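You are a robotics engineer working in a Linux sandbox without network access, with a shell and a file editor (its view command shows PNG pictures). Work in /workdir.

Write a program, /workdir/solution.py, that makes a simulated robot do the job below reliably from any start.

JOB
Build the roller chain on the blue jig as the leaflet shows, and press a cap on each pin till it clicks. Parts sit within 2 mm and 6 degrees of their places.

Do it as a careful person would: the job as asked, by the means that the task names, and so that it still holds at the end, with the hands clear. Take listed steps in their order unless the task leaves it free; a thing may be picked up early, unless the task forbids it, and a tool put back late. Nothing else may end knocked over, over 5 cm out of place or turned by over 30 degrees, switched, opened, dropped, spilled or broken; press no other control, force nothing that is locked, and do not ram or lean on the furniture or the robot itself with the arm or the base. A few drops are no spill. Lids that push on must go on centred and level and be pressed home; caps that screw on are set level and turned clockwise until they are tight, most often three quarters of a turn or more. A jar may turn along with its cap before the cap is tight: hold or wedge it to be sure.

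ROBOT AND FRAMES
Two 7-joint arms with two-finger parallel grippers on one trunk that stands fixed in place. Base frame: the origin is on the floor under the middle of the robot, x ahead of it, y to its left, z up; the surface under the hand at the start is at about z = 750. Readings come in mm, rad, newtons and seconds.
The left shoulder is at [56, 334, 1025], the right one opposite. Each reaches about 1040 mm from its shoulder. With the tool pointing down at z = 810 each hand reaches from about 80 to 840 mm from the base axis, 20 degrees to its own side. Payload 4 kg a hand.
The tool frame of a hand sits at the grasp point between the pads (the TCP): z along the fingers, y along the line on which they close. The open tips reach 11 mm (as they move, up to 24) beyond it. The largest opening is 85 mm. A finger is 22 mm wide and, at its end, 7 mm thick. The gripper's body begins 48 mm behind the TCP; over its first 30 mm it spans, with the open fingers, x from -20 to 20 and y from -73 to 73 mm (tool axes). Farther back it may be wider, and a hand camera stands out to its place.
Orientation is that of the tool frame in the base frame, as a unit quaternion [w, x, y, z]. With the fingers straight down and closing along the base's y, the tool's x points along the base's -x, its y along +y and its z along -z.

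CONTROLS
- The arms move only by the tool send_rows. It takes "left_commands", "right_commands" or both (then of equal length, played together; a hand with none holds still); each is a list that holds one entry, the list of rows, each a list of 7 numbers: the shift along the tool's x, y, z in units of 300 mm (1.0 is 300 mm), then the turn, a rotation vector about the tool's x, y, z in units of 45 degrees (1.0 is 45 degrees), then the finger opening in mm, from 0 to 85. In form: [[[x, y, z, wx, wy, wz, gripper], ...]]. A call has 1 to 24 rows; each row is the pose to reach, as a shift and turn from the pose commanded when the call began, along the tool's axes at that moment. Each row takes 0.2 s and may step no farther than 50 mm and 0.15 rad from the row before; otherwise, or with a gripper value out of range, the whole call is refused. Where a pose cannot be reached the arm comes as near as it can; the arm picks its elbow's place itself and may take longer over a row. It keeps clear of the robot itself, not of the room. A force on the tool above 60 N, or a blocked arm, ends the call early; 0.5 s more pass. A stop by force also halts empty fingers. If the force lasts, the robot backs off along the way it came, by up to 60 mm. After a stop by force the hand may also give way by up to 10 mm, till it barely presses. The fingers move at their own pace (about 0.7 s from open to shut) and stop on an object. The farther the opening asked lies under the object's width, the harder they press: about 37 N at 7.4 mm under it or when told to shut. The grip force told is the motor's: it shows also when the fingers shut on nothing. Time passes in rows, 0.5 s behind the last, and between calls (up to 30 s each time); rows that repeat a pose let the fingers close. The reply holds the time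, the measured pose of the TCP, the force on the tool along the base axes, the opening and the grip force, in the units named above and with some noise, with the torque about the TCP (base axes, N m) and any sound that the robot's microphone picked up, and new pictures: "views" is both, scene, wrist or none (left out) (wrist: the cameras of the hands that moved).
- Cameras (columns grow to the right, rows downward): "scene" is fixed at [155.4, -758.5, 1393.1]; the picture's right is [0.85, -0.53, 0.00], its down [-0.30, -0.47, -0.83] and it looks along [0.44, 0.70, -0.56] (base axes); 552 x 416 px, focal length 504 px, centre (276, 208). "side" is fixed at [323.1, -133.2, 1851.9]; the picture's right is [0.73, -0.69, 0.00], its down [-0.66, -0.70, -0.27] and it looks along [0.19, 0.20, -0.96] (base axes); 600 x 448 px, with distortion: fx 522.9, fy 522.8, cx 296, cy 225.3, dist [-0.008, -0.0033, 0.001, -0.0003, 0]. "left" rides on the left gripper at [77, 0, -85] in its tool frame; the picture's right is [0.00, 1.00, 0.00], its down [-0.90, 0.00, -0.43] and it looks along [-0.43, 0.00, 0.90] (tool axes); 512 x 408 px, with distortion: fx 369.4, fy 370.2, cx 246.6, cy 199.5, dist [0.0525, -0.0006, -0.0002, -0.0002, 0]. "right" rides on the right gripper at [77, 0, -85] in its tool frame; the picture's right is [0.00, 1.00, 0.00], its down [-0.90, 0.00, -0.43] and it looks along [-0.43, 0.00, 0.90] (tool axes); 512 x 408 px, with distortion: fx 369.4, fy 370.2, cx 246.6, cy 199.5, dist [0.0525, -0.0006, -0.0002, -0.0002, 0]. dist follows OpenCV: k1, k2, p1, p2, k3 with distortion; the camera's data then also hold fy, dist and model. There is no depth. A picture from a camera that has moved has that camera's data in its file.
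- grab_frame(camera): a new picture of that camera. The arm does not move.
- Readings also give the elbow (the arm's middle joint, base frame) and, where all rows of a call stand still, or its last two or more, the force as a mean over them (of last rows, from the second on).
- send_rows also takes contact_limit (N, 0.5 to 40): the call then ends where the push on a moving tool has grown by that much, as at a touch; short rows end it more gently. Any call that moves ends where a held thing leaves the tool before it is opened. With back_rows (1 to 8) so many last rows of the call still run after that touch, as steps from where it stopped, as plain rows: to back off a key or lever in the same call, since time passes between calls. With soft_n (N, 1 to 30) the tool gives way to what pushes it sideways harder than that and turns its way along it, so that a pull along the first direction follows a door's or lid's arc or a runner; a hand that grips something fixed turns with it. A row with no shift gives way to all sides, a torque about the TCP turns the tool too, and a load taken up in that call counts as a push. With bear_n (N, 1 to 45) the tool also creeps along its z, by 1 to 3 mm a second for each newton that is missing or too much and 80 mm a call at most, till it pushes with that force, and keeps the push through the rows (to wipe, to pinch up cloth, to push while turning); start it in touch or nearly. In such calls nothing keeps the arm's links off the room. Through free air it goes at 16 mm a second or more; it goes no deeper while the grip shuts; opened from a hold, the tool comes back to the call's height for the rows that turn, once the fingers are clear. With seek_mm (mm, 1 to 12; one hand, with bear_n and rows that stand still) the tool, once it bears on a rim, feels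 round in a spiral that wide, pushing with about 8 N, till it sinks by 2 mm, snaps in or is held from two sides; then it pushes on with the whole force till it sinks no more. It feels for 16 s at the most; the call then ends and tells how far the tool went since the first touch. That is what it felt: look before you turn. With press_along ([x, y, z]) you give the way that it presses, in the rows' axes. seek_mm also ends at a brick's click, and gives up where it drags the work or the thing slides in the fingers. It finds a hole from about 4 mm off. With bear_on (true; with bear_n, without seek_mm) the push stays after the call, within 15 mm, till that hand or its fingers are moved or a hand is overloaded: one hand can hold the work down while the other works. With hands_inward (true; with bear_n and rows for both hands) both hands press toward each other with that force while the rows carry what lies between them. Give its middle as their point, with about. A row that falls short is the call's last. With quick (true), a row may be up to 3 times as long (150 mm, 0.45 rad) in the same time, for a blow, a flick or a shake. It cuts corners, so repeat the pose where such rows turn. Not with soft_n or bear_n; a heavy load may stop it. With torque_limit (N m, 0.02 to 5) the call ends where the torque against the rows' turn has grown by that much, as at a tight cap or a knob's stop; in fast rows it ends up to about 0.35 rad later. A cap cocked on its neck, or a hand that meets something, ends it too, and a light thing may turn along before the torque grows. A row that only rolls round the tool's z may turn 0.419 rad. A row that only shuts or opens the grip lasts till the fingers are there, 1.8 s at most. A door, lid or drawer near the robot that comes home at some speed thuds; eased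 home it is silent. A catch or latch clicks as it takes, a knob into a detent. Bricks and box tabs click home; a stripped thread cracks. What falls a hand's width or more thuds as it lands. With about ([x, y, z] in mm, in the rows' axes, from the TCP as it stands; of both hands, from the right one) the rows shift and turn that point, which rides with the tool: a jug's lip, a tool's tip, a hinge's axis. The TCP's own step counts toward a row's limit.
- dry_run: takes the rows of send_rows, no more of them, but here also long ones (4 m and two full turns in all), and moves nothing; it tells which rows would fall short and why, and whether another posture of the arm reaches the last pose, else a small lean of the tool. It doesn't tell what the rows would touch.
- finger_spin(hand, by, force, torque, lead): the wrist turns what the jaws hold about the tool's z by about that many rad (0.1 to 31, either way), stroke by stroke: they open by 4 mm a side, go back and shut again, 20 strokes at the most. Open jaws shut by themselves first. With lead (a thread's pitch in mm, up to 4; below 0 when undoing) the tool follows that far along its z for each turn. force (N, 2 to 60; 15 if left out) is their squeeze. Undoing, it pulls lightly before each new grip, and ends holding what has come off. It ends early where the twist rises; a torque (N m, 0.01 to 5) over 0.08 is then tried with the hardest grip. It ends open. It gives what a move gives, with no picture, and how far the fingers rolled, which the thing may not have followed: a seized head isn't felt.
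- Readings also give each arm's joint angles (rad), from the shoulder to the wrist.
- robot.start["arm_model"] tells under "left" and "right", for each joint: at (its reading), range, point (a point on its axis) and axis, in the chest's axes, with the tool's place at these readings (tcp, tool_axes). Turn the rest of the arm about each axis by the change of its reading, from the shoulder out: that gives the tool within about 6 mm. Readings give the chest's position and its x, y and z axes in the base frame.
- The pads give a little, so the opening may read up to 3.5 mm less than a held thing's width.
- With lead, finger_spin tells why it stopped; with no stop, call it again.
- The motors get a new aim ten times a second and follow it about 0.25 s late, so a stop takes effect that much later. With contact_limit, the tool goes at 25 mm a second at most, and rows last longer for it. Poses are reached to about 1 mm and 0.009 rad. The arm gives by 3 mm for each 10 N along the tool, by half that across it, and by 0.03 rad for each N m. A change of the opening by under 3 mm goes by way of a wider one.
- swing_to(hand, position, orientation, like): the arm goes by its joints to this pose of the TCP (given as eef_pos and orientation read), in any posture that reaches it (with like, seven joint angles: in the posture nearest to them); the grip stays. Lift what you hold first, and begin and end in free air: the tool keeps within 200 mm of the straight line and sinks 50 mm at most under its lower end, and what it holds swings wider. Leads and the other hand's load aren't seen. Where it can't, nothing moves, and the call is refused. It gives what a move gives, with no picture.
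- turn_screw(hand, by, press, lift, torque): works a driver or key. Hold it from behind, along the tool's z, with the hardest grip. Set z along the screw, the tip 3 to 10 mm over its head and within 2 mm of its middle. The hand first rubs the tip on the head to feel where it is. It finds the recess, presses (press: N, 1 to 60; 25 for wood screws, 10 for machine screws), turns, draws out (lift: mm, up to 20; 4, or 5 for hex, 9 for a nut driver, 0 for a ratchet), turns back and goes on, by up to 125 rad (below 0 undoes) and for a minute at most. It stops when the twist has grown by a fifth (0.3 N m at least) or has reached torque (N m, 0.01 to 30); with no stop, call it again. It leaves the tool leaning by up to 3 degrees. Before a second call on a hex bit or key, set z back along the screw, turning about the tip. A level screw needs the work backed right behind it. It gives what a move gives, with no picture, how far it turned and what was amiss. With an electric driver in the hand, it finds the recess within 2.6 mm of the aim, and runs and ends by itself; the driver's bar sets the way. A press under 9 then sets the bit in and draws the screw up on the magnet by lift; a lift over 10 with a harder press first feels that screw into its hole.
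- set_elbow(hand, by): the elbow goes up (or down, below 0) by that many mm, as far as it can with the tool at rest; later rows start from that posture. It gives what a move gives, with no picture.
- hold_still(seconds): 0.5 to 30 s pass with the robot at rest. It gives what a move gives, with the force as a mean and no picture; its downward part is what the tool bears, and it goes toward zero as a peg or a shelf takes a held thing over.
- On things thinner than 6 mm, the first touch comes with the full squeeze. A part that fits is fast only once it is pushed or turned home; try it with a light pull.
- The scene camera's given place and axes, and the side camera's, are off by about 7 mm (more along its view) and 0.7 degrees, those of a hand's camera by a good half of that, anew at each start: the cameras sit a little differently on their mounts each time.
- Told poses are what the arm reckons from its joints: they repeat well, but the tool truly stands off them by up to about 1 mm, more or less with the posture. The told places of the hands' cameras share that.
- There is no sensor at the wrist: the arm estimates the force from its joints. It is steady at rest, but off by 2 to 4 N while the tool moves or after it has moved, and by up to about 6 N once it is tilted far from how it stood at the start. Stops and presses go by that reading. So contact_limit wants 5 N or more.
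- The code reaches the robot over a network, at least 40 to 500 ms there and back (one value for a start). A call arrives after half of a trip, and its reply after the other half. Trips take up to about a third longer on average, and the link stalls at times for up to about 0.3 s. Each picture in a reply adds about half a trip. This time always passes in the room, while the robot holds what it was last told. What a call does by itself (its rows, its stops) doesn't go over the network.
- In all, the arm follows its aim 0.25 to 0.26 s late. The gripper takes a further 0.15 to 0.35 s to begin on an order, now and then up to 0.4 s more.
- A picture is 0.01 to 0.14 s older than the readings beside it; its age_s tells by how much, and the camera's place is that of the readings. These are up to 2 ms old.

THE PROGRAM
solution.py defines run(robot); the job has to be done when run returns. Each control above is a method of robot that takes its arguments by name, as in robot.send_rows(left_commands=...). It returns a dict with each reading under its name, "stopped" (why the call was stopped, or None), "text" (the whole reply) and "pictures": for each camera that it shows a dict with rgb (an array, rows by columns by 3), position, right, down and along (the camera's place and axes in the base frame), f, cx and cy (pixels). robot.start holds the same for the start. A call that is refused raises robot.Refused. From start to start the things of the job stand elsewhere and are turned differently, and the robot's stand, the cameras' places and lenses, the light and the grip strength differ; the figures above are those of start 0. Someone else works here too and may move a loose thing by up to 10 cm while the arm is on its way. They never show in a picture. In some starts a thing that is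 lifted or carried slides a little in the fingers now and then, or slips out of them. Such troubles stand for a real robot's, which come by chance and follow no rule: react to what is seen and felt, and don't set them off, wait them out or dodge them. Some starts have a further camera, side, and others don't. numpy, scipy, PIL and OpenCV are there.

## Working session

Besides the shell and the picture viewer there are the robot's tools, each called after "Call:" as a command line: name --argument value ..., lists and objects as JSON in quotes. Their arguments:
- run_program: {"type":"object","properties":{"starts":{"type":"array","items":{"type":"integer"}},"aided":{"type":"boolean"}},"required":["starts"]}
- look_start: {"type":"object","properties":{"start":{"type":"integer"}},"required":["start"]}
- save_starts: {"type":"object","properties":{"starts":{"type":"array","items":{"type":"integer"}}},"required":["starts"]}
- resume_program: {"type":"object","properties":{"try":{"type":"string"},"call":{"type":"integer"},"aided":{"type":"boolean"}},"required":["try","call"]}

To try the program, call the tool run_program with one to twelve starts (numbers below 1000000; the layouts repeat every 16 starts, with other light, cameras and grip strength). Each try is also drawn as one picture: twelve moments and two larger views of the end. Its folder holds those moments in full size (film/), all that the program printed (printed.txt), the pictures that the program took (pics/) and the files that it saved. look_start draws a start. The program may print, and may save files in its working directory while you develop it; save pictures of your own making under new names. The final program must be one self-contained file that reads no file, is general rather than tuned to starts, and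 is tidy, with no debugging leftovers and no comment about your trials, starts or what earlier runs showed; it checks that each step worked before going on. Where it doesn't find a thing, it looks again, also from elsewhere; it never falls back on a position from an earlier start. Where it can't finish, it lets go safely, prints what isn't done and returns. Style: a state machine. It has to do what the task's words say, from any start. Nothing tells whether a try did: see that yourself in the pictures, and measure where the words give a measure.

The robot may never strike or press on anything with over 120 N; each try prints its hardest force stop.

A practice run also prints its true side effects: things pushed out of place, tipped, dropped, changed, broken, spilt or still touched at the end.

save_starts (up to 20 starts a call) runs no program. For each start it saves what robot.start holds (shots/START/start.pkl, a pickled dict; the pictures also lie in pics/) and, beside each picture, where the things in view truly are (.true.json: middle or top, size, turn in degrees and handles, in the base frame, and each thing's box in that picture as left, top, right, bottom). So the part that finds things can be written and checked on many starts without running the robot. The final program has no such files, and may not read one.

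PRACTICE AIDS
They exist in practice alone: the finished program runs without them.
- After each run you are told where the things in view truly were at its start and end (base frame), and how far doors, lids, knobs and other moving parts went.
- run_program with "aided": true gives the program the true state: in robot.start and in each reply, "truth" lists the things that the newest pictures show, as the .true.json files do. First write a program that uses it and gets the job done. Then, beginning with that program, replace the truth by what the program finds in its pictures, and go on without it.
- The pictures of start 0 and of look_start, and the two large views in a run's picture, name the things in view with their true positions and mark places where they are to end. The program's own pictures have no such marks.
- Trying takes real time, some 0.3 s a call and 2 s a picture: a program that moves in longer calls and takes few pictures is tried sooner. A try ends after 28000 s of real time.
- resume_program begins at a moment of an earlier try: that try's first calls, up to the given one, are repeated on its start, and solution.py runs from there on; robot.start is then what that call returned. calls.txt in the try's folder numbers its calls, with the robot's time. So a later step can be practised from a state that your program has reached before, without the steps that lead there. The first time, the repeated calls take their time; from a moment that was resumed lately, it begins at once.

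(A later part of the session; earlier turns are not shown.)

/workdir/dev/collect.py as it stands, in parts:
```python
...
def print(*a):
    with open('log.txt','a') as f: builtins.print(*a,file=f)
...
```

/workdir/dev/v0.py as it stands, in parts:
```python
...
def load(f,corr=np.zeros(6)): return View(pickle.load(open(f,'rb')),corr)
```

```bash
cd /workdir && cat dev/collect.py && cat tr.py && cat dev/m2.py dev/m3.py
```

```text
import numpy as np, pickle, time, cv2, builtins
def print(*a):
    with open('log.txt','a') as f: builtins.print(*a,file=f)
from scipy.spatial.transform import Rotation as Rot
np.set_printoptions(suppress=True,precision=3,linewidth=200)
DOWN=np.diag([-1.,1,-1])
def rot(v): return Rot.from_rotvec(v).as_matrix()
def q2R(q): return Rot.from_quat([q[1],q[2],q[3],q[0]]).as_matrix()
def tool(yaw=0,lean=0): return rot([0,0,np.radians(yaw)])@rot([0,-np.radians(lean),0])@DOWN
SH={'left':np.array([60.,335,1025]),'right':np.array([60.,-335,1025])}
class Rob:
    def __init__(s,robot):
        s.r=robot; s.last=robot.start; s.grip={h:85. for h in SH}; s.n=0
        s.cmd={h:s.pose(h) for h in SH}; s.yl={h:np.zeros(2) for h in SH}; s.log=[]
    def pose(s,h): return np.array(s.last[h+'_eef_pos'],float), q2R(s.last[h+'_orientation'])
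    def go(s,goals,hold=0,step=45,**kw):
        paths={}; n=1
        for h,(p,yl,g) in goals.items():
            n=max(n,int(np.ceil(max(np.linalg.norm(np.array(p)-s.cmd[h][0])/step,np.linalg.norm(np.array(yl)-s.yl[h])/7.5))))
        for h,(p,yl,g) in goals.items():
            p0=s.cmd[h][0]
            paths[h]=[(p0+(np.array(p)-p0)*k/n,tool(*(s.yl[h]+(np.array(yl)-s.yl[h])*k/n))) for k in list(range(1,n+1))+[n]*hold]
            s.yl[h]=np.array(yl,float)
            if g is not None: s.grip[h]=g
        for a in range(0,n+hold,24):
            args={}
            for h,path in paths.items():
                p0,R0=s.cmd[h]
                args[h+'_commands']=[[list(map(float,[*(R0.T@(p-p0)/300),*(Rot.from_matrix(R0.T@R).as_rotvec()/(np.pi/4)),s.grip[h]])) for p,R in path[a:a+24]]]
                s.cmd[h]=path[a:a+24][-1]
            s.last=s.r.send_rows(**args,**kw)
            if s.last['stopped'] or 'out of reach' in s.last['text']:
                for h in paths: s.cmd[h]=s.pose(h)
                break
        for h in goals: s.say(h)
    def say(s,h):
        L=s.last; q,Q=s.pose(h); p,R=s.cmd[h]
        extra=[l for l in L['text'].split('\n') if not l.startswith(('t:','left_','right_','chest','left joints','right joints','truth'))]
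        print(f"t={L['t']} {h} {q} {s.yl[h]} err {np.round(q-p,1)} {np.round(Rot.from_matrix(Q@R.T).as_rotvec(),3)} F {L[h+'_contact_force']} op {L[h+'_opening']} gf {L[h+'_finger_force']} q {L[h+'_joint angles']} el {L[h+'_elbow']} stop {L['stopped']} {extra or ''}")
        s.log.append((h,q,Q,L[h+'_joint angles'],L[h+'_elbow']))
    def snap(s,cam,name):
        r=s.r.grab_frame(camera=cam)
        d=dict(r['pictures'][cam]); 
        for h in SH: d[h+'_pose']=s.pose(h); d[h+'_opening']=s.last[h+'_opening']
        d['truth']=r.get('truth'); d['cam']=cam
        pickle.dump(d,open(f'{s.n:03d}_{cam}_{name}.pkl','wb')); s.n+=1
        return d
def reach(h,p,yaw,lean): return np.linalg.norm(np.array(p)-310*tool(yaw,lean)[:,2]-SH[h])
def findjig(ds):
    pts=[]
    for d in ds:
        hsv=cv2.cvtColor(d['rgb'],cv2.COLOR_RGB2HSV); m=(abs(hsv[...,0].astype(int)-107)<10)&(hsv[...,1]>95)&(hsv[...,2]>50)
        m=cv2.morphologyEx(m.astype(np.uint8),cv2.MORPH_OPEN,np.ones((5,5)))
        v,u=np.nonzero(m); r=np.outer((u-d['cx'])/d['f'],d['right'])+np.outer((v-d['cy'])/d['f'],d['down'])+d['along']
        P=d['position']+r*((760-d['position'][2])/r[:,2])[:,None]; pts.append(P[:,:2])
    P=np.concatenate(pts); P=P[(P[:,0]>300)&(P[:,0]<760)&(abs(P[:,1])<350)]
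    G=np.zeros((500,500),np.uint8); G[(P[:,0]/2).astype(int),(P[:,1]/2+250).astype(int)]=1
    n,lab,st,_=cv2.connectedComponentsWithStats(cv2.morphologyEx(G,cv2.MORPH_CLOSE,np.ones((3,3))))
    Q=np.argwhere(lab==1+st[1:,4].argmax())*2.-[0,500]; c=Q.mean(0); a=np.linalg.eigh(np.cov(Q.T))[1][:,1]
    return c,a*np.sign(a[1])
PARK={'left':([400,470,1050],(90,0),85),'right':([400,-470,1050],(-90,0),85)}
def run(robot):
    r=Rob(robot); ds=[]
    for x,z,lean,yl,yr in((400,1050,0,390,-130),(620,1020,10,390,-130),(620,1020,10,130,-390),(400,1050,0,130,-390)):
        r.go({'left':([x,yl,z],(15*(yl>300),lean),85),'right':([x,yr,z],(-15*(yr<-300),lean),85)})
        ds+=[r.snap('left','survey'),r.snap('right','survey')]
    c,a=findjig(ds); print('jig',c,a); jy=np.degrees(np.arctan2(a[1],a[0]))
    things={(t['name'],tuple(t['centre'])):t for d in ds for t in d['truth']}.values()
    r.go({'left':([400,470,950],(90,0),50),'right':([400,-470,950],(-90,0),50)}); r.snap('left','fing'); r.snap('right','fing')
    r.go({'left':([400,470,950],(90,0),22),'right':([400,-470,950],(-90,0),22)},hold=3); r.snap('left','fing'); r.snap('right','fing')
    for h,sg in(('left',1),('right',-1)):
        P=c+sg*a*60
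        r.go({h:([*P,900],(jy if sg>0 else jy-180,0),85)}); r.snap(h,'jig')
        r.go({h:([*P,860],(sg*180,0),30)}); r.snap(h,'jig')
        r.go({h:([*P,860],(jy+180 if sg>0 else jy-360,0),30)}); r.snap(h,'jig')
        P=c+sg*a*100+[-0,0]
        if not any(np.hypot(*(np.array(t['centre'][:2])-P))<45 for t in things):
            P=c+sg*a*98+[-22,0]
            r.go({h:([*P,860],(jy+180 if sg>0 else jy-360,0),0)}); r.go({h:([*P,795],(jy+180 if sg>0 else jy-360,0),0)}); r.snap(h,'low')
            r.go({h:([*P,780],(jy+180 if sg>0 else jy-360,0),0)},step=1.5,contact_limit=6); print('TOUCH jig',h,r.pose(h)[0]); r.snap(h,'touch')
            r.go({h:([*P,860],(jy+180 if sg>0 else jy-360,0),30)})
        mine=sorted([t for t in things if t['name'] in('chain pin','roller link','retaining cap','outer plate') and (t['centre'][1]>c[1])==(sg>0)],key=lambda t:t['centre'][1])
        for t in mine:
            p=np.array(t['centre'])+[0,0,85]; p[2]=max(p[2],860)
            az=np.degrees(np.arctan2(p[1]-SH[h][1],p[0]-SH[h][0])); yaw=az+sg*180
            if t['name'] in('roller link','outer plate'): yaw=(t['yaw']-yaw+90)%180-90+yaw
            ok=[l for l in(0,-10,-20,-30) if reach(h,p,yaw,l)<712]
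            if not ok: yaw=az+sg*180; ok=[l for l in(0,-10,-20,-30) if reach(h,p,yaw,l)<712]
            if not ok: print('skip',t); continue
            r.go({h:(p,(yaw,ok[0]),40)}); r.snap(h,t['name'].split()[1])
        r.go({h:PARK[h]})
    pickle.dump((r.log,robot.start['arm_model']),open('log.pk','wb'))
import json,glob,sys,pickle
def truth(s):
    out={}
    for f in sorted(glob.glob(f'shots/{s}/pics/*.true.json')):
        for t in json.load(open(f))['things']:
            out[(t['name'],tuple(t['centre']))]=t
    return sorted(out.values(),key=lambda t:(t['name'],t['centre'][1]))
if __name__=='__main__':
  for s in sys.argv[1:]:
    st=pickle.load(open(f'shots/{s}/start.pkl','rb'))
    print('START',s,list(st['pictures']),st['left_eef_pos'],st['right_eef_pos'],st['chest position'])
    by={}
    for t in truth(s):
        by.setdefault(t['name'],[]).append(f"({t['centre'][0]:.0f},{t['centre'][1]:.0f},{t['centre'][2]:.0f}|{t['yaw']:.0f}"+(f" TILT{t['tilt']}" if t['tilt'] else '')+')')
    for k,v in by.items(): print('  ',k,' '.join(v))
from v1 import *
import sys
fs=sorted(glob.glob('../runs/003_start0/00[4-6]*.pkl'))+sorted(glob.glob('../runs/004_start0/00*.pkl'))+sorted(glob.glob('../runs/004_start0/01[01]*.pkl'))
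V=[load(f) for f in fs]
BL=(-1,0,1); DK=(-.7,-.5,-.3)
names='L Wd Lb Wb H pitch colr colz postr postz spr bx by bz br'.split()
d0=[167,35,167,35,12,50.8,11,9,5.6,28,2,155,24,3.4,4.2]
def model(x,eye):
    L,Wd,Lb,Wb,H,pitch,colr,colz,postr,postz,spr,bx,by,bz,br=x[11:26]; g=[]
    for s in(-1,1):
        near=s*eye[1]>35
        g.append(('longnear' if near else 'longfar',seg([-160,s*(Wb if near else Wd),-H*near],[160,s*(Wb if near else Wd),-H*near],[0,s,0],60),DK if near else BL))
        if s*eye[1]>35+25: g.append(('longtop',seg([-160,s*Wd,0],[160,s*Wd,0],[0,s,0],60),(.5,.5,.7)))
        near=s*eye[0]>167
        g.append(('endnear' if near else 'endfar',seg([s*(Lb if near else L),-30,-H*near],[s*(Lb if near else L),30,-H*near],[s,0,0],16),DK if near else BL))
    if full:
      for s in(-1,1):
        g.append(('collar',ring(s*2.5*pitch,0,colz,colr,32),(1,0,-1)))
        g.append(('postcone',ring(s*2.5*pitch,0,postz,postr,24),(1,0,-1)))
        for t in(-1,1): g.append(('bolt',ring(s*bx,t*by,bz,br,12),(1,0,-1)))
      for k in(-1.5,-.5,.5,1.5): g.append(('spike',tube(eye,k*pitch,0,2,13,spr,6),(-.5,-.5,-.7)))
    return g,[(s*127,0,0,29,5.3) for s in(-1,1)],[]

def setup(x,i):
    V[i].set(np.r_[x[:6]+(x[28+6*i:34+6*i] if len(x)>28 else 0),x[10]])
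    V[i].k=np.array(V[i].d['dist'])+[x[26],0,0,0,0]; V[i].f=np.array([V[i].d['f'],V[i].d['fy']*(1+x[27])])
    return pose(x[6],x[7],x[8],x[9])
x=np.r_[.7,-1.5,13,0,.005,0,638.5,12,759,np.pi/2,0,d0,0,0]
full=True
sg=np.ones(15)*1.; sg[5]=1000; sg[4]=1; sg[2]=100
x,draw=bundle(V,model,x,setup,[6,4,3,2],lambda x:np.r_[(x[11:26]-d0)*sg,x[10]*1e5,x[:3]/10,x[26:28]*1e5])
np.set_printoptions(precision=4); print(x[:11],x[26:28]); print(dict(zip(names,np.round(x[11:26],2).tolist())))
x=np.r_[x,np.zeros(6*len(V))]
for ff in (1e5,10):
  x,draw=bundle(V,model,x,setup,[3,2,2,2],lambda x:np.r_[(x[11:26]-d0)*sg/3,x[10]*ff,x[:3]/10,x[26:28]*ff,x[28:]*np.tile([.3,.3,.3,150,150,150],len(V))])
  print(x[:11],x[26:28]); print(dict(zip(names,np.round(x[11:26],2).tolist()))); print((x[28:].reshape(-1,6)*[1,1,1,1e3,1e3,1e3]).T.round(1))
np.save('corr0.npy',np.r_[x[:6],x[10]])
Image.fromarray(draw(8)[300:950]).save('../pics/a.png')
from v1 import *
import sys
def rundir(s): return glob.glob(f'../runs/00[67]_start{s}')[0]
for s in (0,1,5,9):
  for h in ('left','right'):
    M=[]
    for f in sorted(glob.glob(rundir(s)+f'/*_{h}_*.pkl')):
        v=load(f); p,R=v.d[h+'_pose']; M.append(np.r_[(v.p0-p)@R,Rot.from_matrix(R.T@v.R0).as_rotvec()])
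    print(s,h,np.mean(M,0),np.std(M,0).max().round(2),v.f,v.c,v.k[0],v.rgb.shape)
names='th rc tipc xw swell slope'.split(); d0=[7.5,4,0,11,0,0]
def arc(cx,cz,r,a0,a1,y,n):
    a=a0+(np.arange(n)+.5)/n*(a1-a0); c,s=np.cos(a),np.sin(a); o=0*a
    return np.c_[cx+r*c,o+y,cz+r*s],np.c_[-s,o,c],np.c_[c,o,s]
DK=(-.6,-.6,-.6)
import v1
v1.finger_hide=lambda v,P: np.zeros(len(P),bool)
for s,h in ((0,'right'),(0,'left'),(3,'left'),(7,'right'),(14,'left')):
    fs=sorted(glob.glob(rundir(s)+f'/*_{h}_fing.pkl'))+sorted(glob.glob(rundir(s)+f'/*_{h}_survey.pkl'))+sorted(glob.glob(rundir(s)+f'/*_{h}_jig.pkl'))
    V=[load(f) for f in fs]; cur=[0]
    def model(x,eye):
        th,rc,tipc,xw,swell,slope=x[6:12]; w=V[cur[0]].d[h+'_opening']; z=tip(w)+tipc*(w-50)/35; g=[]
        for s in(-1,1):
            y=s*(w/2-swell)
            g.append(('far',seg([-xw,y+s*slope,z-22],[-xw,y,z-5],[-1,-s,0],12),DK))
            g.append(('bottom',seg([-6,y,z],[6,y,z],[0,-s,1],8),DK))
            g.append(('arc',arc(-xw+rc,z-rc,rc,np.pi/2,np.pi,y,6),DK))
            c,sn=np.cos(.65),np.sin(.65)
            g.append(('front',seg([xw-rc+rc*c,y+s*1,z-rc+rc*sn],[xw-rc+rc*c,y+s*6.5,z-rc+rc*sn],[c,0,sn],8),DK))
            g.append(('outer',seg([xw,s*(w/2+th+swell),z-11],[xw,s*(w/2+th+swell),z-4],[0,s,0],8),DK))
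        return g,[],[]
    def setup(x,i):
        cur[0]=i; V[i].set(x[:6]); return V[i].d[h+'_pose']
    x=np.r_[0,0,8,0,0,0,d0]
    import io,contextlib
    with contextlib.redirect_stdout(io.StringIO()):
        x,draw=bundle(V,model,x,setup,[30,20,12,6,4],lambda x:np.r_[(x[6:]-d0)*100,x[:3]/10,x[3:6]*1000],thr=10)
    x,draw=bundle(V,model,x,setup,[3,2,2],lambda x:np.r_[(x[6:]-d0)*[.1,.1,.1,100,.1,.1],x[:3]/10,x[3:6]*100],thr=10)
    print(s,h,x[:3],x[3:6]*1e3,dict(zip(names,np.round(x[6:],2).tolist())))
Image.fromarray(np.vstack([draw(0)[750:1200],draw(2)[750:1200]])).save('../pics/a.png')
```

```bash
cd /workdir && ls runs/006_start0 runs/003_start0 runs/004_start0 && python3 tr.py 0 1 && cat dev/mont.py dev/crop.py && cat shots/0/pics/000_side.true.json | head -60
```

```text
runs/003_start0:
000_leaf.pkl
001_leaf.pkl
002_leaf.pkl
003_leaf.pkl
004_jig.pkl
005_jig.pkl
006_jig.pkl
007_plates.pkl
008_cap.pkl
009_cap.pkl
010_link.pkl
011_pin.pkl
calls.txt
film
film.png
pics
printed.txt
solution.py

runs/004_start0:
000_jig.pkl
001_jig.pkl
002_jig.pkl
003_jig.pkl
004_jig.pkl
005_jig.pkl
006_jig.pkl
007_jig.pkl
008_jig.pkl
009_jig.pkl
010_jig.pkl
011_jig.pkl
012_fing.pkl
013_fing.pkl
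014_fing.pkl
015_fing.pkl
016_fing.pkl
017_scene.pkl
018_left.pkl
019_left.pkl
020_left.pkl
calls.txt
film
film.png
pics
printed.txt
solution.py

runs/006_start0:
000_left_survey.pkl
001_right_survey.pkl
002_left_survey.pkl
003_right_survey.pkl
004_left_survey.pkl
005_right_survey.pkl
006_left_survey.pkl
007_right_survey.pkl
008_left_fing.pkl
009_right_fing.pkl
010_left_fing.pkl
011_right_fing.pkl
012_left_jig.pkl
013_left_jig.pkl
014_left_jig.pkl
015_left_low.pkl
016_left_touch.pkl
017_left_link.pkl
018_left_pin.pkl
019_left_link.pkl
020_left_cap.pkl
021_left_cap.pkl
022_left_pin.pkl
023_left_pin.pkl
024_right_jig.pkl
025_right_jig.pkl
026_right_jig.pkl
027_right_low.pkl
028_right_touch.pkl
029_right_cap.pkl
030_right_plate.pkl
031_right_plate.pkl
032_right_cap.pkl
033_right_plate.pkl
034_right_plate.pkl
035_right_link.pkl
036_right_pin.pkl
calls.txt
film
film.png
log.pk
log.txt
pics
printed.txt
solution.py
START 0 ['scene', 'right', 'left', 'side'] [453.7, 299.3, 1097.1] [444.9, -114.3, 1062.7] [0.1, 0.0, 1025.0]
   chain pin (774,9,774|-17) (797,142,774|79) (717,266,774|118) (544,379,774|-107)
   outer plate (666,-354,770|10) (657,-301,770|10) (647,-248,770|10) (637,-195,770|10)
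   pin stand (600,310,763|-90)
   retaining cap (593,-445,755|119) (529,-300,755|-139) (724,162,755|-104) (720,218,755|159)
   roller link (736,-174,765|78) (749,76,765|-99) (425,152,765|74)
START 1 ['scene', 'right', 'left', 'side'] [439.9, 135.2, 1073.1] [460.4, -289.4, 1027.6] [0.0, -0.1, 1024.7]
   chain pin (716,-124,757|100 TILT93) (664,-72,786|-141) (806,243,774|-179) (733,326,774|-42)
   outer plate (626,-470,770|-6) (632,-416,770|-6) (638,-363,770|-6) (644,-309,770|-6)
   plate rest (635,-389,759|-96)
   retaining cap (510,-526,755|-107) (719,-451,755|-106) (772,-281,755|-68) (492,-231,755|42)
   roller link (498,-24,765|15) (839,156,765|-132) (680,161,765|103)
import sys,pickle
from PIL import Image
import numpy as np
def load(f):
    if f.endswith('.pkl'): return Image.fromarray(pickle.load(open(f,'rb'))['rgb'])
    return Image.open(f).convert('RGB')
out=sys.argv[1]; cols=int(sys.argv[2]); sc=float(sys.argv[3]); rot=False
fs=sys.argv[4:]
if fs[0]=='rot': rot=True; fs=fs[1:]
ims=[load(f) for f in fs]
if rot: ims=[i.rotate(180) for i in ims]
ims=[i.resize((int(i.width*sc),int(i.height*sc)),Image.BICUBIC) for i in ims]
w=max(i.width for i in ims);h=max(i.height for i in ims)
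W=Image.new('RGB',(w*cols,h*((len(ims)+cols-1)//cols)))
for k,i in enumerate(ims): W.paste(i,((k%cols)*w,(k//cols)*h))
W.save(out)
import sys,pickle
from PIL import Image
import numpy as np
def load(f):
    if f.endswith('.pkl'): return Image.fromarray(pickle.load(open(f,'rb'))['rgb'])
    return Image.open(f).convert('RGB')
out=sys.argv[1]; cols=int(sys.argv[2]); S=int(sys.argv[3]); ims=[]
for a in sys.argv[4:]:
    f,x,y,r=a.split(','); x,y,r=int(x),int(y),int(r)
    im=load(f).crop((x-r,y-r,x+r,y+r)).resize((S,S),Image.BICUBIC)
    ims.append(Image.fromarray((255*(np.asarray(im)/255.)**0.7).astype(np.uint8)))
W=Image.new('RGB',(S*cols,S*((len(ims)+cols-1)//cols)))
for k,i in enumerate(ims): W.paste(i,((k%cols)*S,(k//cols)*S))
W.save(out)
{"time_s": 0.0, "things": [{"name": "chain pin", "centre": [544.0, 379.0, 774.0], "size": [18.0, 18.0, 48.0], "yaw": -107.0, "tilt": 0, "foot_top_z": [750.0, 798.0], "box": [206, 124, 215, 139]}, {"name": "outer plate", "centre": [637.0, -195.0, 770.0], "size": [76.0, 25.0, 4.0], "yaw": 10.0, "tilt": 0, "foot_top_z": [768.0, 772.0], "box": [428, 269, 439, 290]}, {"name": "chain pin", "centre": [797.0, 142.0, 774.0], "size": [18.0, 18.0, 48.0], "yaw": 79.0, "tilt": 0, "foot_top_z": [750.0, 798.0], "box": [358, 123, 367, 137]}, {"name": "outer plate", "centre": [647.0, -248.0, 770.0], "size": [76.0, 25.0, 4.0], "yaw": 10.0, "tilt": 0, "foot_top_z": [768.0, 772.0], "box": [434, 284, 460, 316]}, {"name": "chain pin", "centre": [717.0, 266.0, 774.0], "size": [18.0, 18.0, 48.0], "yaw": 118.0, "tilt": 0, "foot_top_z": [750.0, 798.0], "box": [296, 109, 303, 124]}, {"name": "outer plate", "centre": [657.0, -301.0, 770.0], "size": [76.0, 25.0, 4.0], "yaw": 10.0, "tilt": 0, "foot_top_z": [768.0, 772.0], "box": [457, 299, 483, 331]}, {"name": "chain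 pin", "centre": [774.0, 9.0, 774.0], "size": [18.0, 18.0, 48.0], "yaw": -17.0, "tilt": 0, "foot_top_z": [750.0, 798.0], "box": [394, 169, 404, 182]}, {"name": "outer plate", "centre": [666.0, -354.0, 770.0], "size": [76.0, 25.0, 4.0], "yaw": 10.0, "tilt": 0, "foot_top_z": [768.0, 772.0], "box": [480, 314, 506, 347]}, {"name": "roller link", "centre": [425.0, 152.0, 765.0], "size": [76.0, 25.0, 31.0], "yaw": 74.0, "tilt": 0, "foot_top_z": [750.0, 781.0], "box": [228, 220, 251, 255]}, {"name": "roller link", "centre": [749.0, 76.0, 765.0], "size": [76.0, 25.0, 31.0], "yaw": -99.0, "tilt": 0, "foot_top_z": [750.0, 781.0], "box": [355, 147, 383, 181]}, {"name": "roller link", "centre": [736.0, -174.0, 765.0], "size": [76.0, 25.0, 31.0], "yaw": 78.0, "tilt": 0, "foot_top_z": [750.0, 781.0], "box": [434, 229, 464, 264]}, {"name": "retaining cap", "centre": [720.0, 218.0, 755.0], "size": [19.0, 19.0, 10.0], "yaw": 159.0, "tilt": 0, "foot_top_z": [750.0, 760.0], "box": [311, 128, 320, 137]}, {"name": "retaining cap", "centre": [724.0, 162.0, 755.0], "size": [19.0, 19.0, 10.0], "yaw": -104.0, "tilt": 0, "foot_top_z": [750.0, 760.0], "box": [329, 143, 338, 152]}, {"name": "retaining cap", "centre": [593.0, -445.0, 755.0], "size": [19.0, 19.0, 10.0], "yaw": 119.0, "tilt": 0, "foot_top_z": [750.0, 760.0], "box": [495, 385, 507, 395]}, {"name": "retaining cap", "centre": [529.0, -300.0, 755.0], "size": [19.0, 19.0, 10.0], "yaw": -139.0, "tilt": 0, "foot_top_z": [750.0, 760.0], "box": [421, 354, 431, 364]}, {"name": "pin stand", "centre": [600.0, 310.0, 763.0], "size": [190.0, 50.0, 26.0], "yaw": -90.0, "tilt": 0, "foot_top_z": [750.0, 776.0], "box": [214, 104, 286, 175]}]}
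```

View /workdir/start0/pics/000_scene.png

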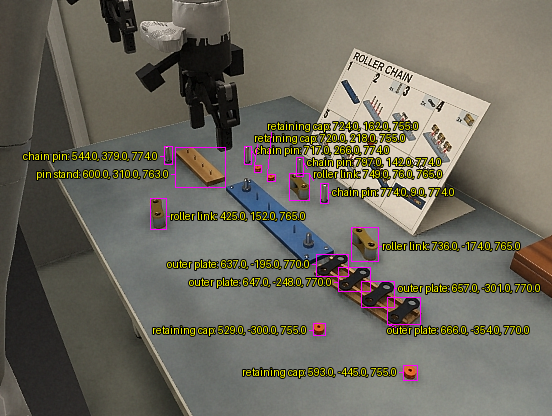

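```bash
cd /workdir && R=runs/006_start0 && python3 dev/mont.py pics/a.png 3 1 $R/014_left_jig.pkl $R/017_left_link.pkl $R/018_left_pin.pkl $R/020_left_cap.pkl $R/030_right_plate.pkl $R/015_left_low.pkl && python3 dev/mont.py pics/b.png 2 1.4 runs/003_start0/00[0-3]_leaf.pkl
```

```text
(no output)
```

View /workdir/pics/a.png

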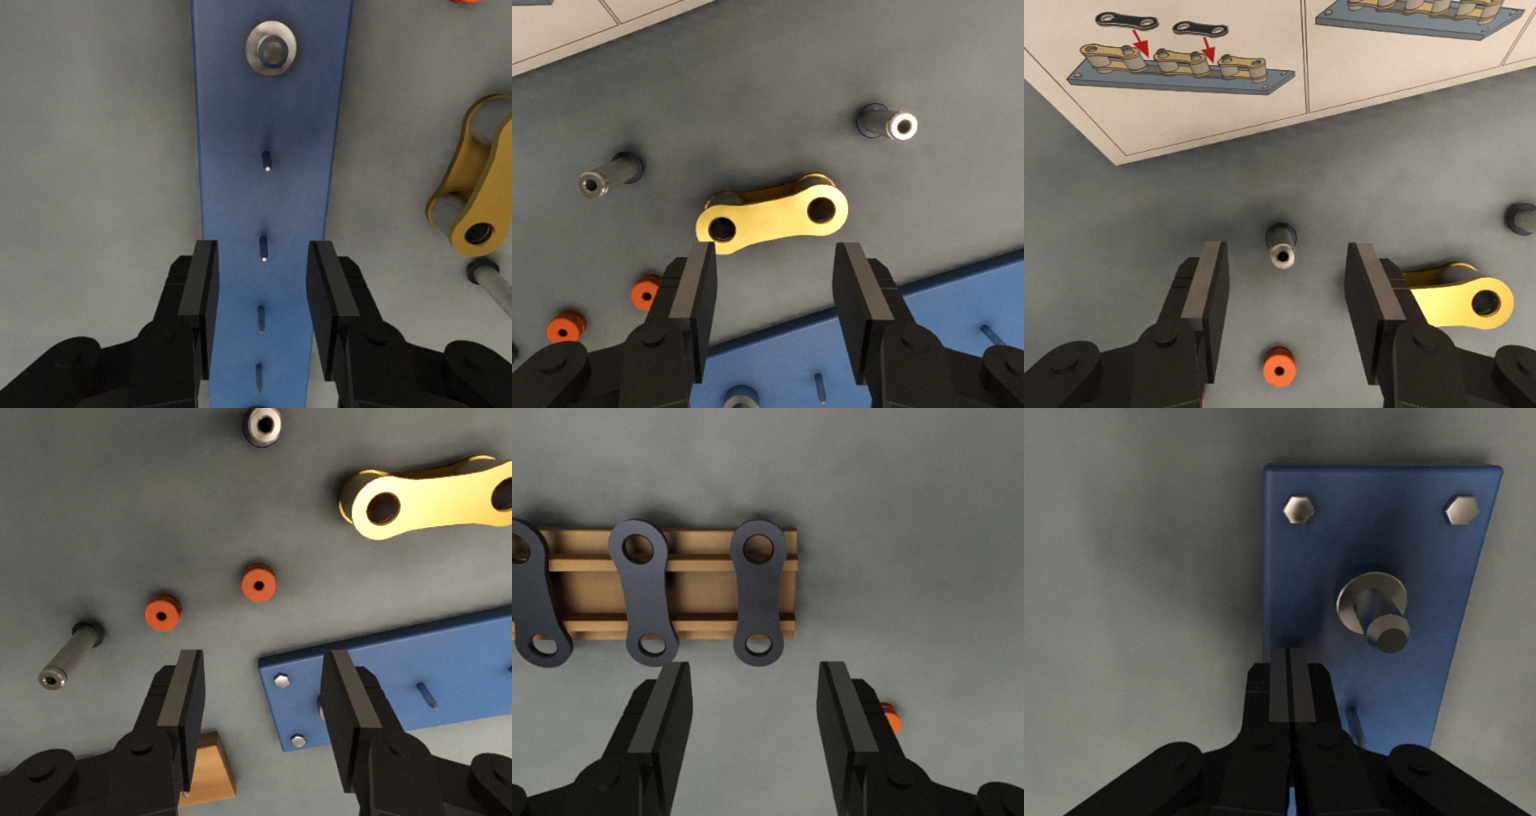

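View /workdir/pics/b.png

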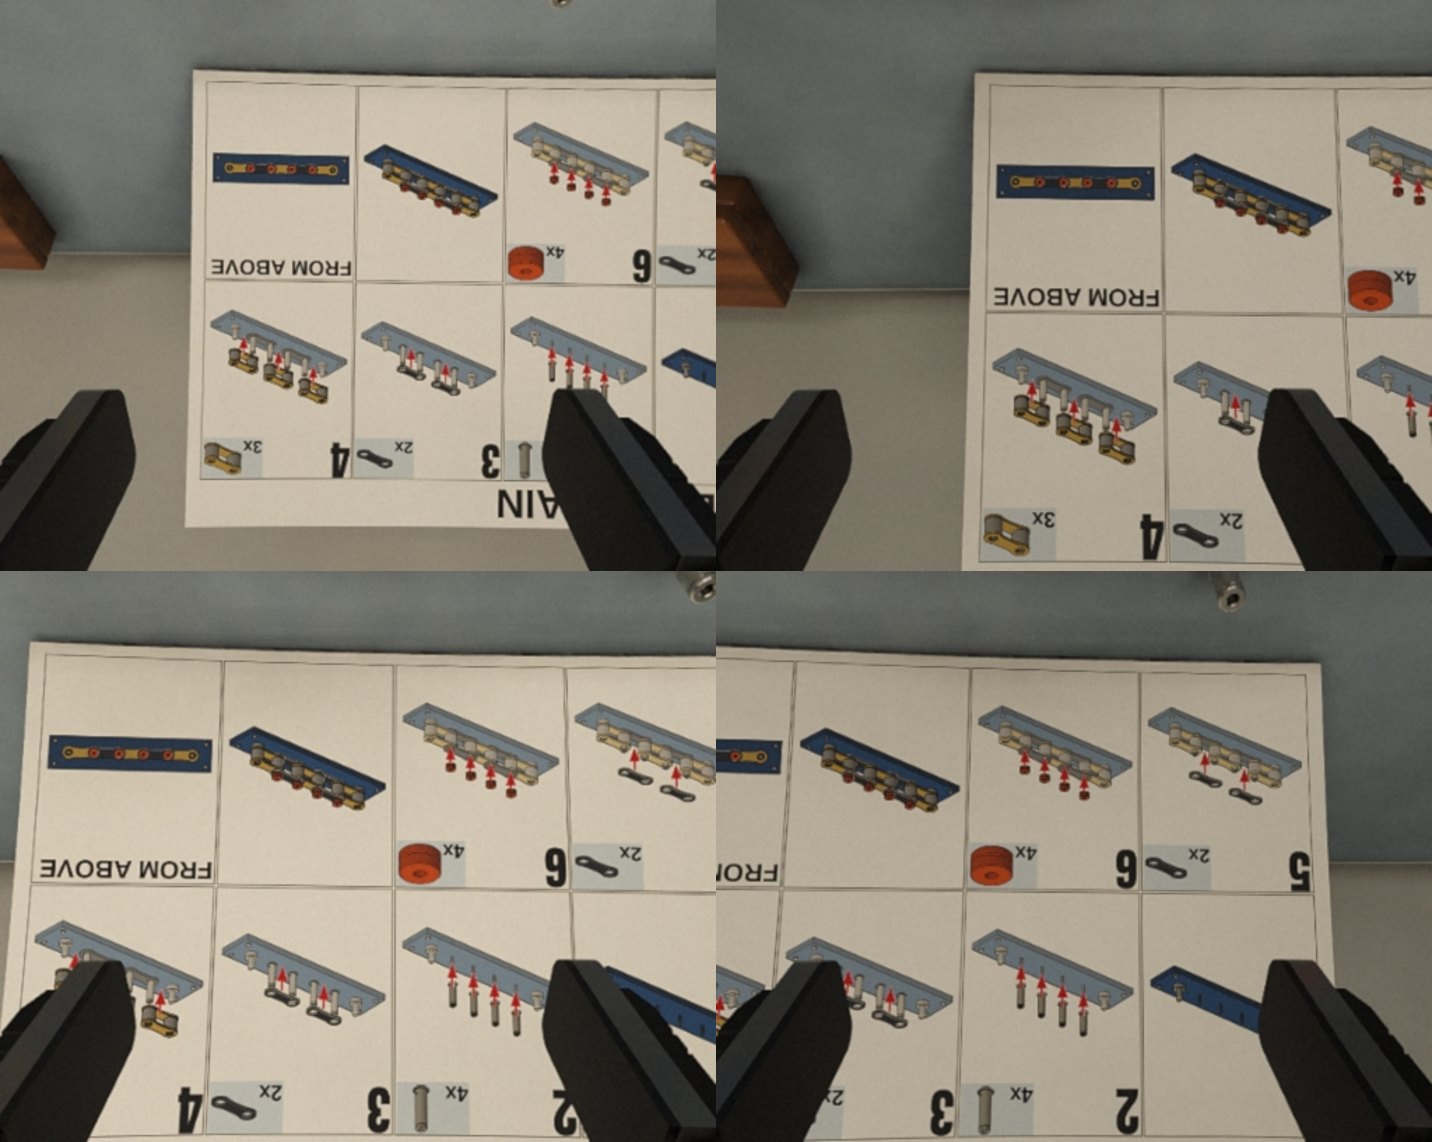

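```bash
cd /workdir/dev && cat > m6.py <<'E'
from v0 import *
SH={'left':np.array([60.,335,1025]),'right':np.array([60.,-335,1025])}
rows=[]
for f in sorted(glob.glob('../runs/00[67]_*/log.pk')):
    log,am=pickle.load(open(f,'rb'))
    for h,p,R,q,el in log:
        w=p-310*R[:,2]-SH[h]; az=np.arctan2(w[1],w[0]); yaw=np.arctan2(-R[0,1],R[1,1]); sg=1 if h=='left' else -1
        d=(yaw-az-np.pi+np.pi)%(2*np.pi)-np.pi
        n=w/np.linalg.norm(w); e=np.array(el)-SH[h]; e-=n*(e@n); up=np.array([0,0,1.])-n*n[2]; up/=np.linalg.norm(up); side=np.cross(up,n)
        rows.append([sg,np.linalg.norm(w),az*sg,np.degrees(np.arctan2(e@side,e@up))*sg,((q[6]+d+np.pi)%(2*np.pi)-np.pi),((q[6]-d+np.pi)%(2*np.pi)-np.pi),*q,R[2,0]])
A=np.array(rows)
for sg in(1,-1):
    B=A[A[:,0]==sg]; print(sg,len(B)); print(np.percentile(B[:,1:],[0,5,50,95,100],axis=0))
for h in am: 
    print(h); 
    for k,v in am[h].items(): print(' ',k,v)
E
python3 m6.py; python3 m2.py | grep -v '^  '
```

```text
1 295
[[374.018  -0.866 -35.268  -0.598  -2.84   -1.29    0.101  -1.592   0.536  -0.665   0.682  -2.047  -0.177]
 [434.75   -0.65  -27.61   -0.311  -2.447  -0.69    0.153  -0.851   0.687  -0.554   0.861  -1.882  -0.173]
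 [591.157  -0.384   0.224   0.019  -0.07    0.234   0.771   0.016   1.281  -0.009   1.185   0.159   0.   ]
 [695.368   0.379  26.732   0.385   2.515   0.879   1.078   0.659   1.901   0.47    1.414   2.856   0.173]
 [710.672   0.387  51.392   0.533   2.744   0.998   1.145   0.742   2.122   0.892   1.515   3.054   0.495]]
-1 334
[[354.475  -0.684 -23.76   -3.064  -0.595  -1.332   0.12   -1.59    0.524  -0.525   0.634  -1.972  -0.179]
 [428.472  -0.542 -13.269  -2.625  -0.426  -1.069   0.229  -1.125   0.812  -0.299   0.727  -1.828  -0.171]
 [546.411  -0.242   8.252  -0.174  -0.094   0.017   0.691  -0.271   1.49    0.141   1.07   -0.043  -0.001]
 [675.925   0.38   36.959   2.715   0.224   0.608   1.03    0.343   1.924   0.575   1.406   2.668   0.006]
 [711.102   0.415  52.065   2.821   0.418   0.707   1.248   0.588   2.171   0.897   1.497   3.009   0.497]]
left
  at [0.4119, 0.40317, -0.27053, 1.25035, 0.10577, 1.50255, 2.47243]
  range [[-3.05433, 3.05433], [-2.19911, 2.19911], [-3.05433, 3.05433], [0.03491, 2.53073], [-3.05433, 3.05433], [-2.04204, 2.04204], [-3.05433, 3.05433]]
  point [[60.0, 330.0, -128.4], [62.2, 334.9, 0.0], [140.3, 307.7, 193.5], [212.1, 269.7, 387.7], [371.3, 135.7, 374.0], [454.1, 70.0, 366.7], [453.9, 70.0, 199.2]]
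  axis [[0.0, 0.0, -1.0], [0.4003, 0.9164, 0.0], [0.3595, -0.1571, 0.9198], [0.6111, 0.7846, -0.1049], [0.7826, -0.6187, -0.069], [0.6202, 0.7844, 0.0004], [-0.0004, 0.0008, -1.0]]
  slides [False, False, False, False, False, False, False]
  tcp [453.8, 70.2, 57.2]
  tool_axes [[-1.0, -0.0001, 0.0004], [-0.0001, 1.0, 0.0008], [-0.0004, 0.0008, -1.0]]
right
  at [-0.84212, 0.60039, -1.52769, 1.54723, 0.60004, 1.56451, 2.46161]
  range [[-3.05433, 3.05433], [-2.19911, 2.19911], [-3.05433, 3.05433], [0.03491, 2.53073], [-3.05433, 3.05433], [-2.04204, 2.04204], [-3.05433, 3.05433]]
  point [[60.0, -330.0, -128.4], [56.0, -333.6, 0.0], [130.4, -426.5, 173.6], [206.2, -511.1, 350.8], [365.0, -375.9, 353.4], [447.3, -309.2, 352.9], [447.4, -309.0, 185.4]]
  axis [[0.0, 0.0, 1.0], [0.7461, 0.6659, 0.0], [-0.3762, 0.4215, -0.8251], [-0.5168, 0.6437, 0.5645], [-0.7777, -0.6287, 0.0048], [-0.6287, 0.7777, -0.0003], [-0.0014, -0.0007, 1.0]]
  slides [False, False, False, False, False, False, False]
  tcp [447.6, -308.9, 43.4]
  tool_axes [[-1.0, 0.0002, -0.0014], [0.0002, 1.0, 0.0007], [0.0014, 0.0007, -1.0]]
per view [0.379 0.312 0.32  0.333 0.278 0.271 0.419 0.663 0.59  0.395 0.404 0.318 0.357 1.089 0.361]
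[ -0.1622  -1.904   11.9881  -0.0002   0.0096  -0.0009 638.5723  11.8084 758.1619   1.574   -0.    ] [-0.  0.]
{'L': 166.79, 'Wd': 34.91, 'Lb': 167.0, 'Wb': 35.13, 'H': 10.26, 'pitch': 50.8, 'colr': 11.05, 'colz': 9.16, 'postr': 5.7, 'postz': 27.73, 'spr': 2.21, 'bx': 154.96, 'by': 24.16, 'bz': 3.37, 'br': 4.45}
per view [0.1411 0.11   0.1722 0.1108 0.1187 0.1525 0.1027 0.1364 0.1774 0.1007 0.0948 0.1077 0.1356 0.0842 0.1494]
[  1.0746  -0.9985  10.2665   0.0006   0.0044  -0.0002 638.9709  11.5475 759.0276   1.5733   0.    ] [-0. -0.]
{'L': 167.27, 'Wd': 35.11, 'Lb': 167.0, 'Wb': 35.41, 'H': 10.08, 'pitch': 50.8, 'colr': 11.14, 'colz': 9.25, 'postr': 5.83, 'postz': 27.98, 'spr': 2.29, 'bx': 155.38, 'by': 24.35, 'bz': 3.43, 'br': 4.51}
[[ 1.1  1.1 -0.4 -0.6 -0.6 -0.7 -0.6 -0.  -0.6 -0.7 -0.3  0.2  0.3  0.8  1.2]
 [ 0.1 -0.1 -0.3 -0.2 -0.3 -0.8  0.2  0.2 -0.3 -0.4 -0.1  0.3 -0.4  1.2  0.9]
 [-1.7 -0.5  0.2  0.2  0.1  0.3  0.7  1.1  0.7  1.  -0.8 -0.9 -0.7  0.1  1.4]
 [ 0.1  0.1  0.4  1.3  0.8  0.2  0.8 -0.8 -1.1  0.5 -1.5  0.  -1.3 -0.8  1.3]
 [ 0.1  0.5 -0.3 -0.1 -0.1 -0.8  0.4  0.9 -0.3 -0.2  0.4 -0.8 -0.1  0.6 -0.3]
 [-0.1 -0.7 -0.2 -0.7 -1.3 -0.6  0.9  2.9 -0.8 -1.1  0.4 -0.5  1.1  1.1 -0.5]]
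per view [0.1361 0.1117 0.1726 0.115  0.1335 0.1588 0.0935 0.1277 0.1531 0.0997 0.0959 0.1071 0.1342 0.0821 0.1453]
[  1.0918  -0.8276  10.3795   0.0017   0.0044  -0.0003 638.9451  11.5666 758.9786   1.5734  -0.0004] [-0.0006 -0.0012]
{'L': 167.29, 'Wd': 35.13, 'Lb': 167.0, 'Wb': 35.42, 'H': 10.15, 'pitch': 50.8, 'colr': 11.14, 'colz': 9.28, 'postr': 5.84, 'postz': 28.04, 'spr': 2.29, 'bx': 155.4, 'by': 24.35, 'bz': 3.44, 'br': 4.51}
[[ 1.1  1.1 -0.4 -0.6 -0.6 -0.7 -0.6 -0.1 -0.5 -0.7 -0.2  0.2  0.3  0.8  1.2]
 [ 0.3 -0.1 -0.4 -0.2 -0.3 -0.9  0.1  0.2 -0.3 -0.4 -0.   0.3 -0.4  1.2  0.8]
 [-1.6 -0.5  0.1  0.1  0.1  0.2  0.7  1.1  0.6  0.9 -0.8 -0.8 -0.5  0.1  1.4]
 [ 0.1  0.2  0.6  1.4  0.8  0.2  0.7 -0.8 -1.   0.6 -1.4 -0.2 -1.5 -0.9  1.2]
 [ 0.2  0.5 -0.4 -0.2 -0.  -0.6  0.5  1.  -0.5 -0.4  0.1 -0.5 -0.   0.7 -0.2]
 [-0.2 -0.7 -0.2 -0.7 -1.4 -0.7  1.   2.6 -0.7 -0.9  0.6 -0.8  1.3  1.1 -0.5]]
```

```bash
cd /workdir && R=runs/006_start0 && python3 dev/crop.py pics/a.png 4 380 $R/017_left_link.pkl,95,178,45 $R/017_left_link.pkl,378,122,45 $R/017_left_link.pkl,260,212,85 $R/020_left_cap.pkl,162,203,28 $R/030_right_plate.pkl,245,185,85 $R/020_left_cap.pkl,70,250,50 $R/020_left_cap.pkl,400,95,75 $R/014_left_jig.pkl,470,180,90 && python3 dev/mont.py pics/b.png 4 0.7 runs/003_start0/00[89]*.pkl runs/003_start0/01[01]*.pkl runs/004_start0/01[89]*.pkl runs/004_start0/020*.pkl runs/004_start0/016*.pkl
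```

```text
(no output)
```

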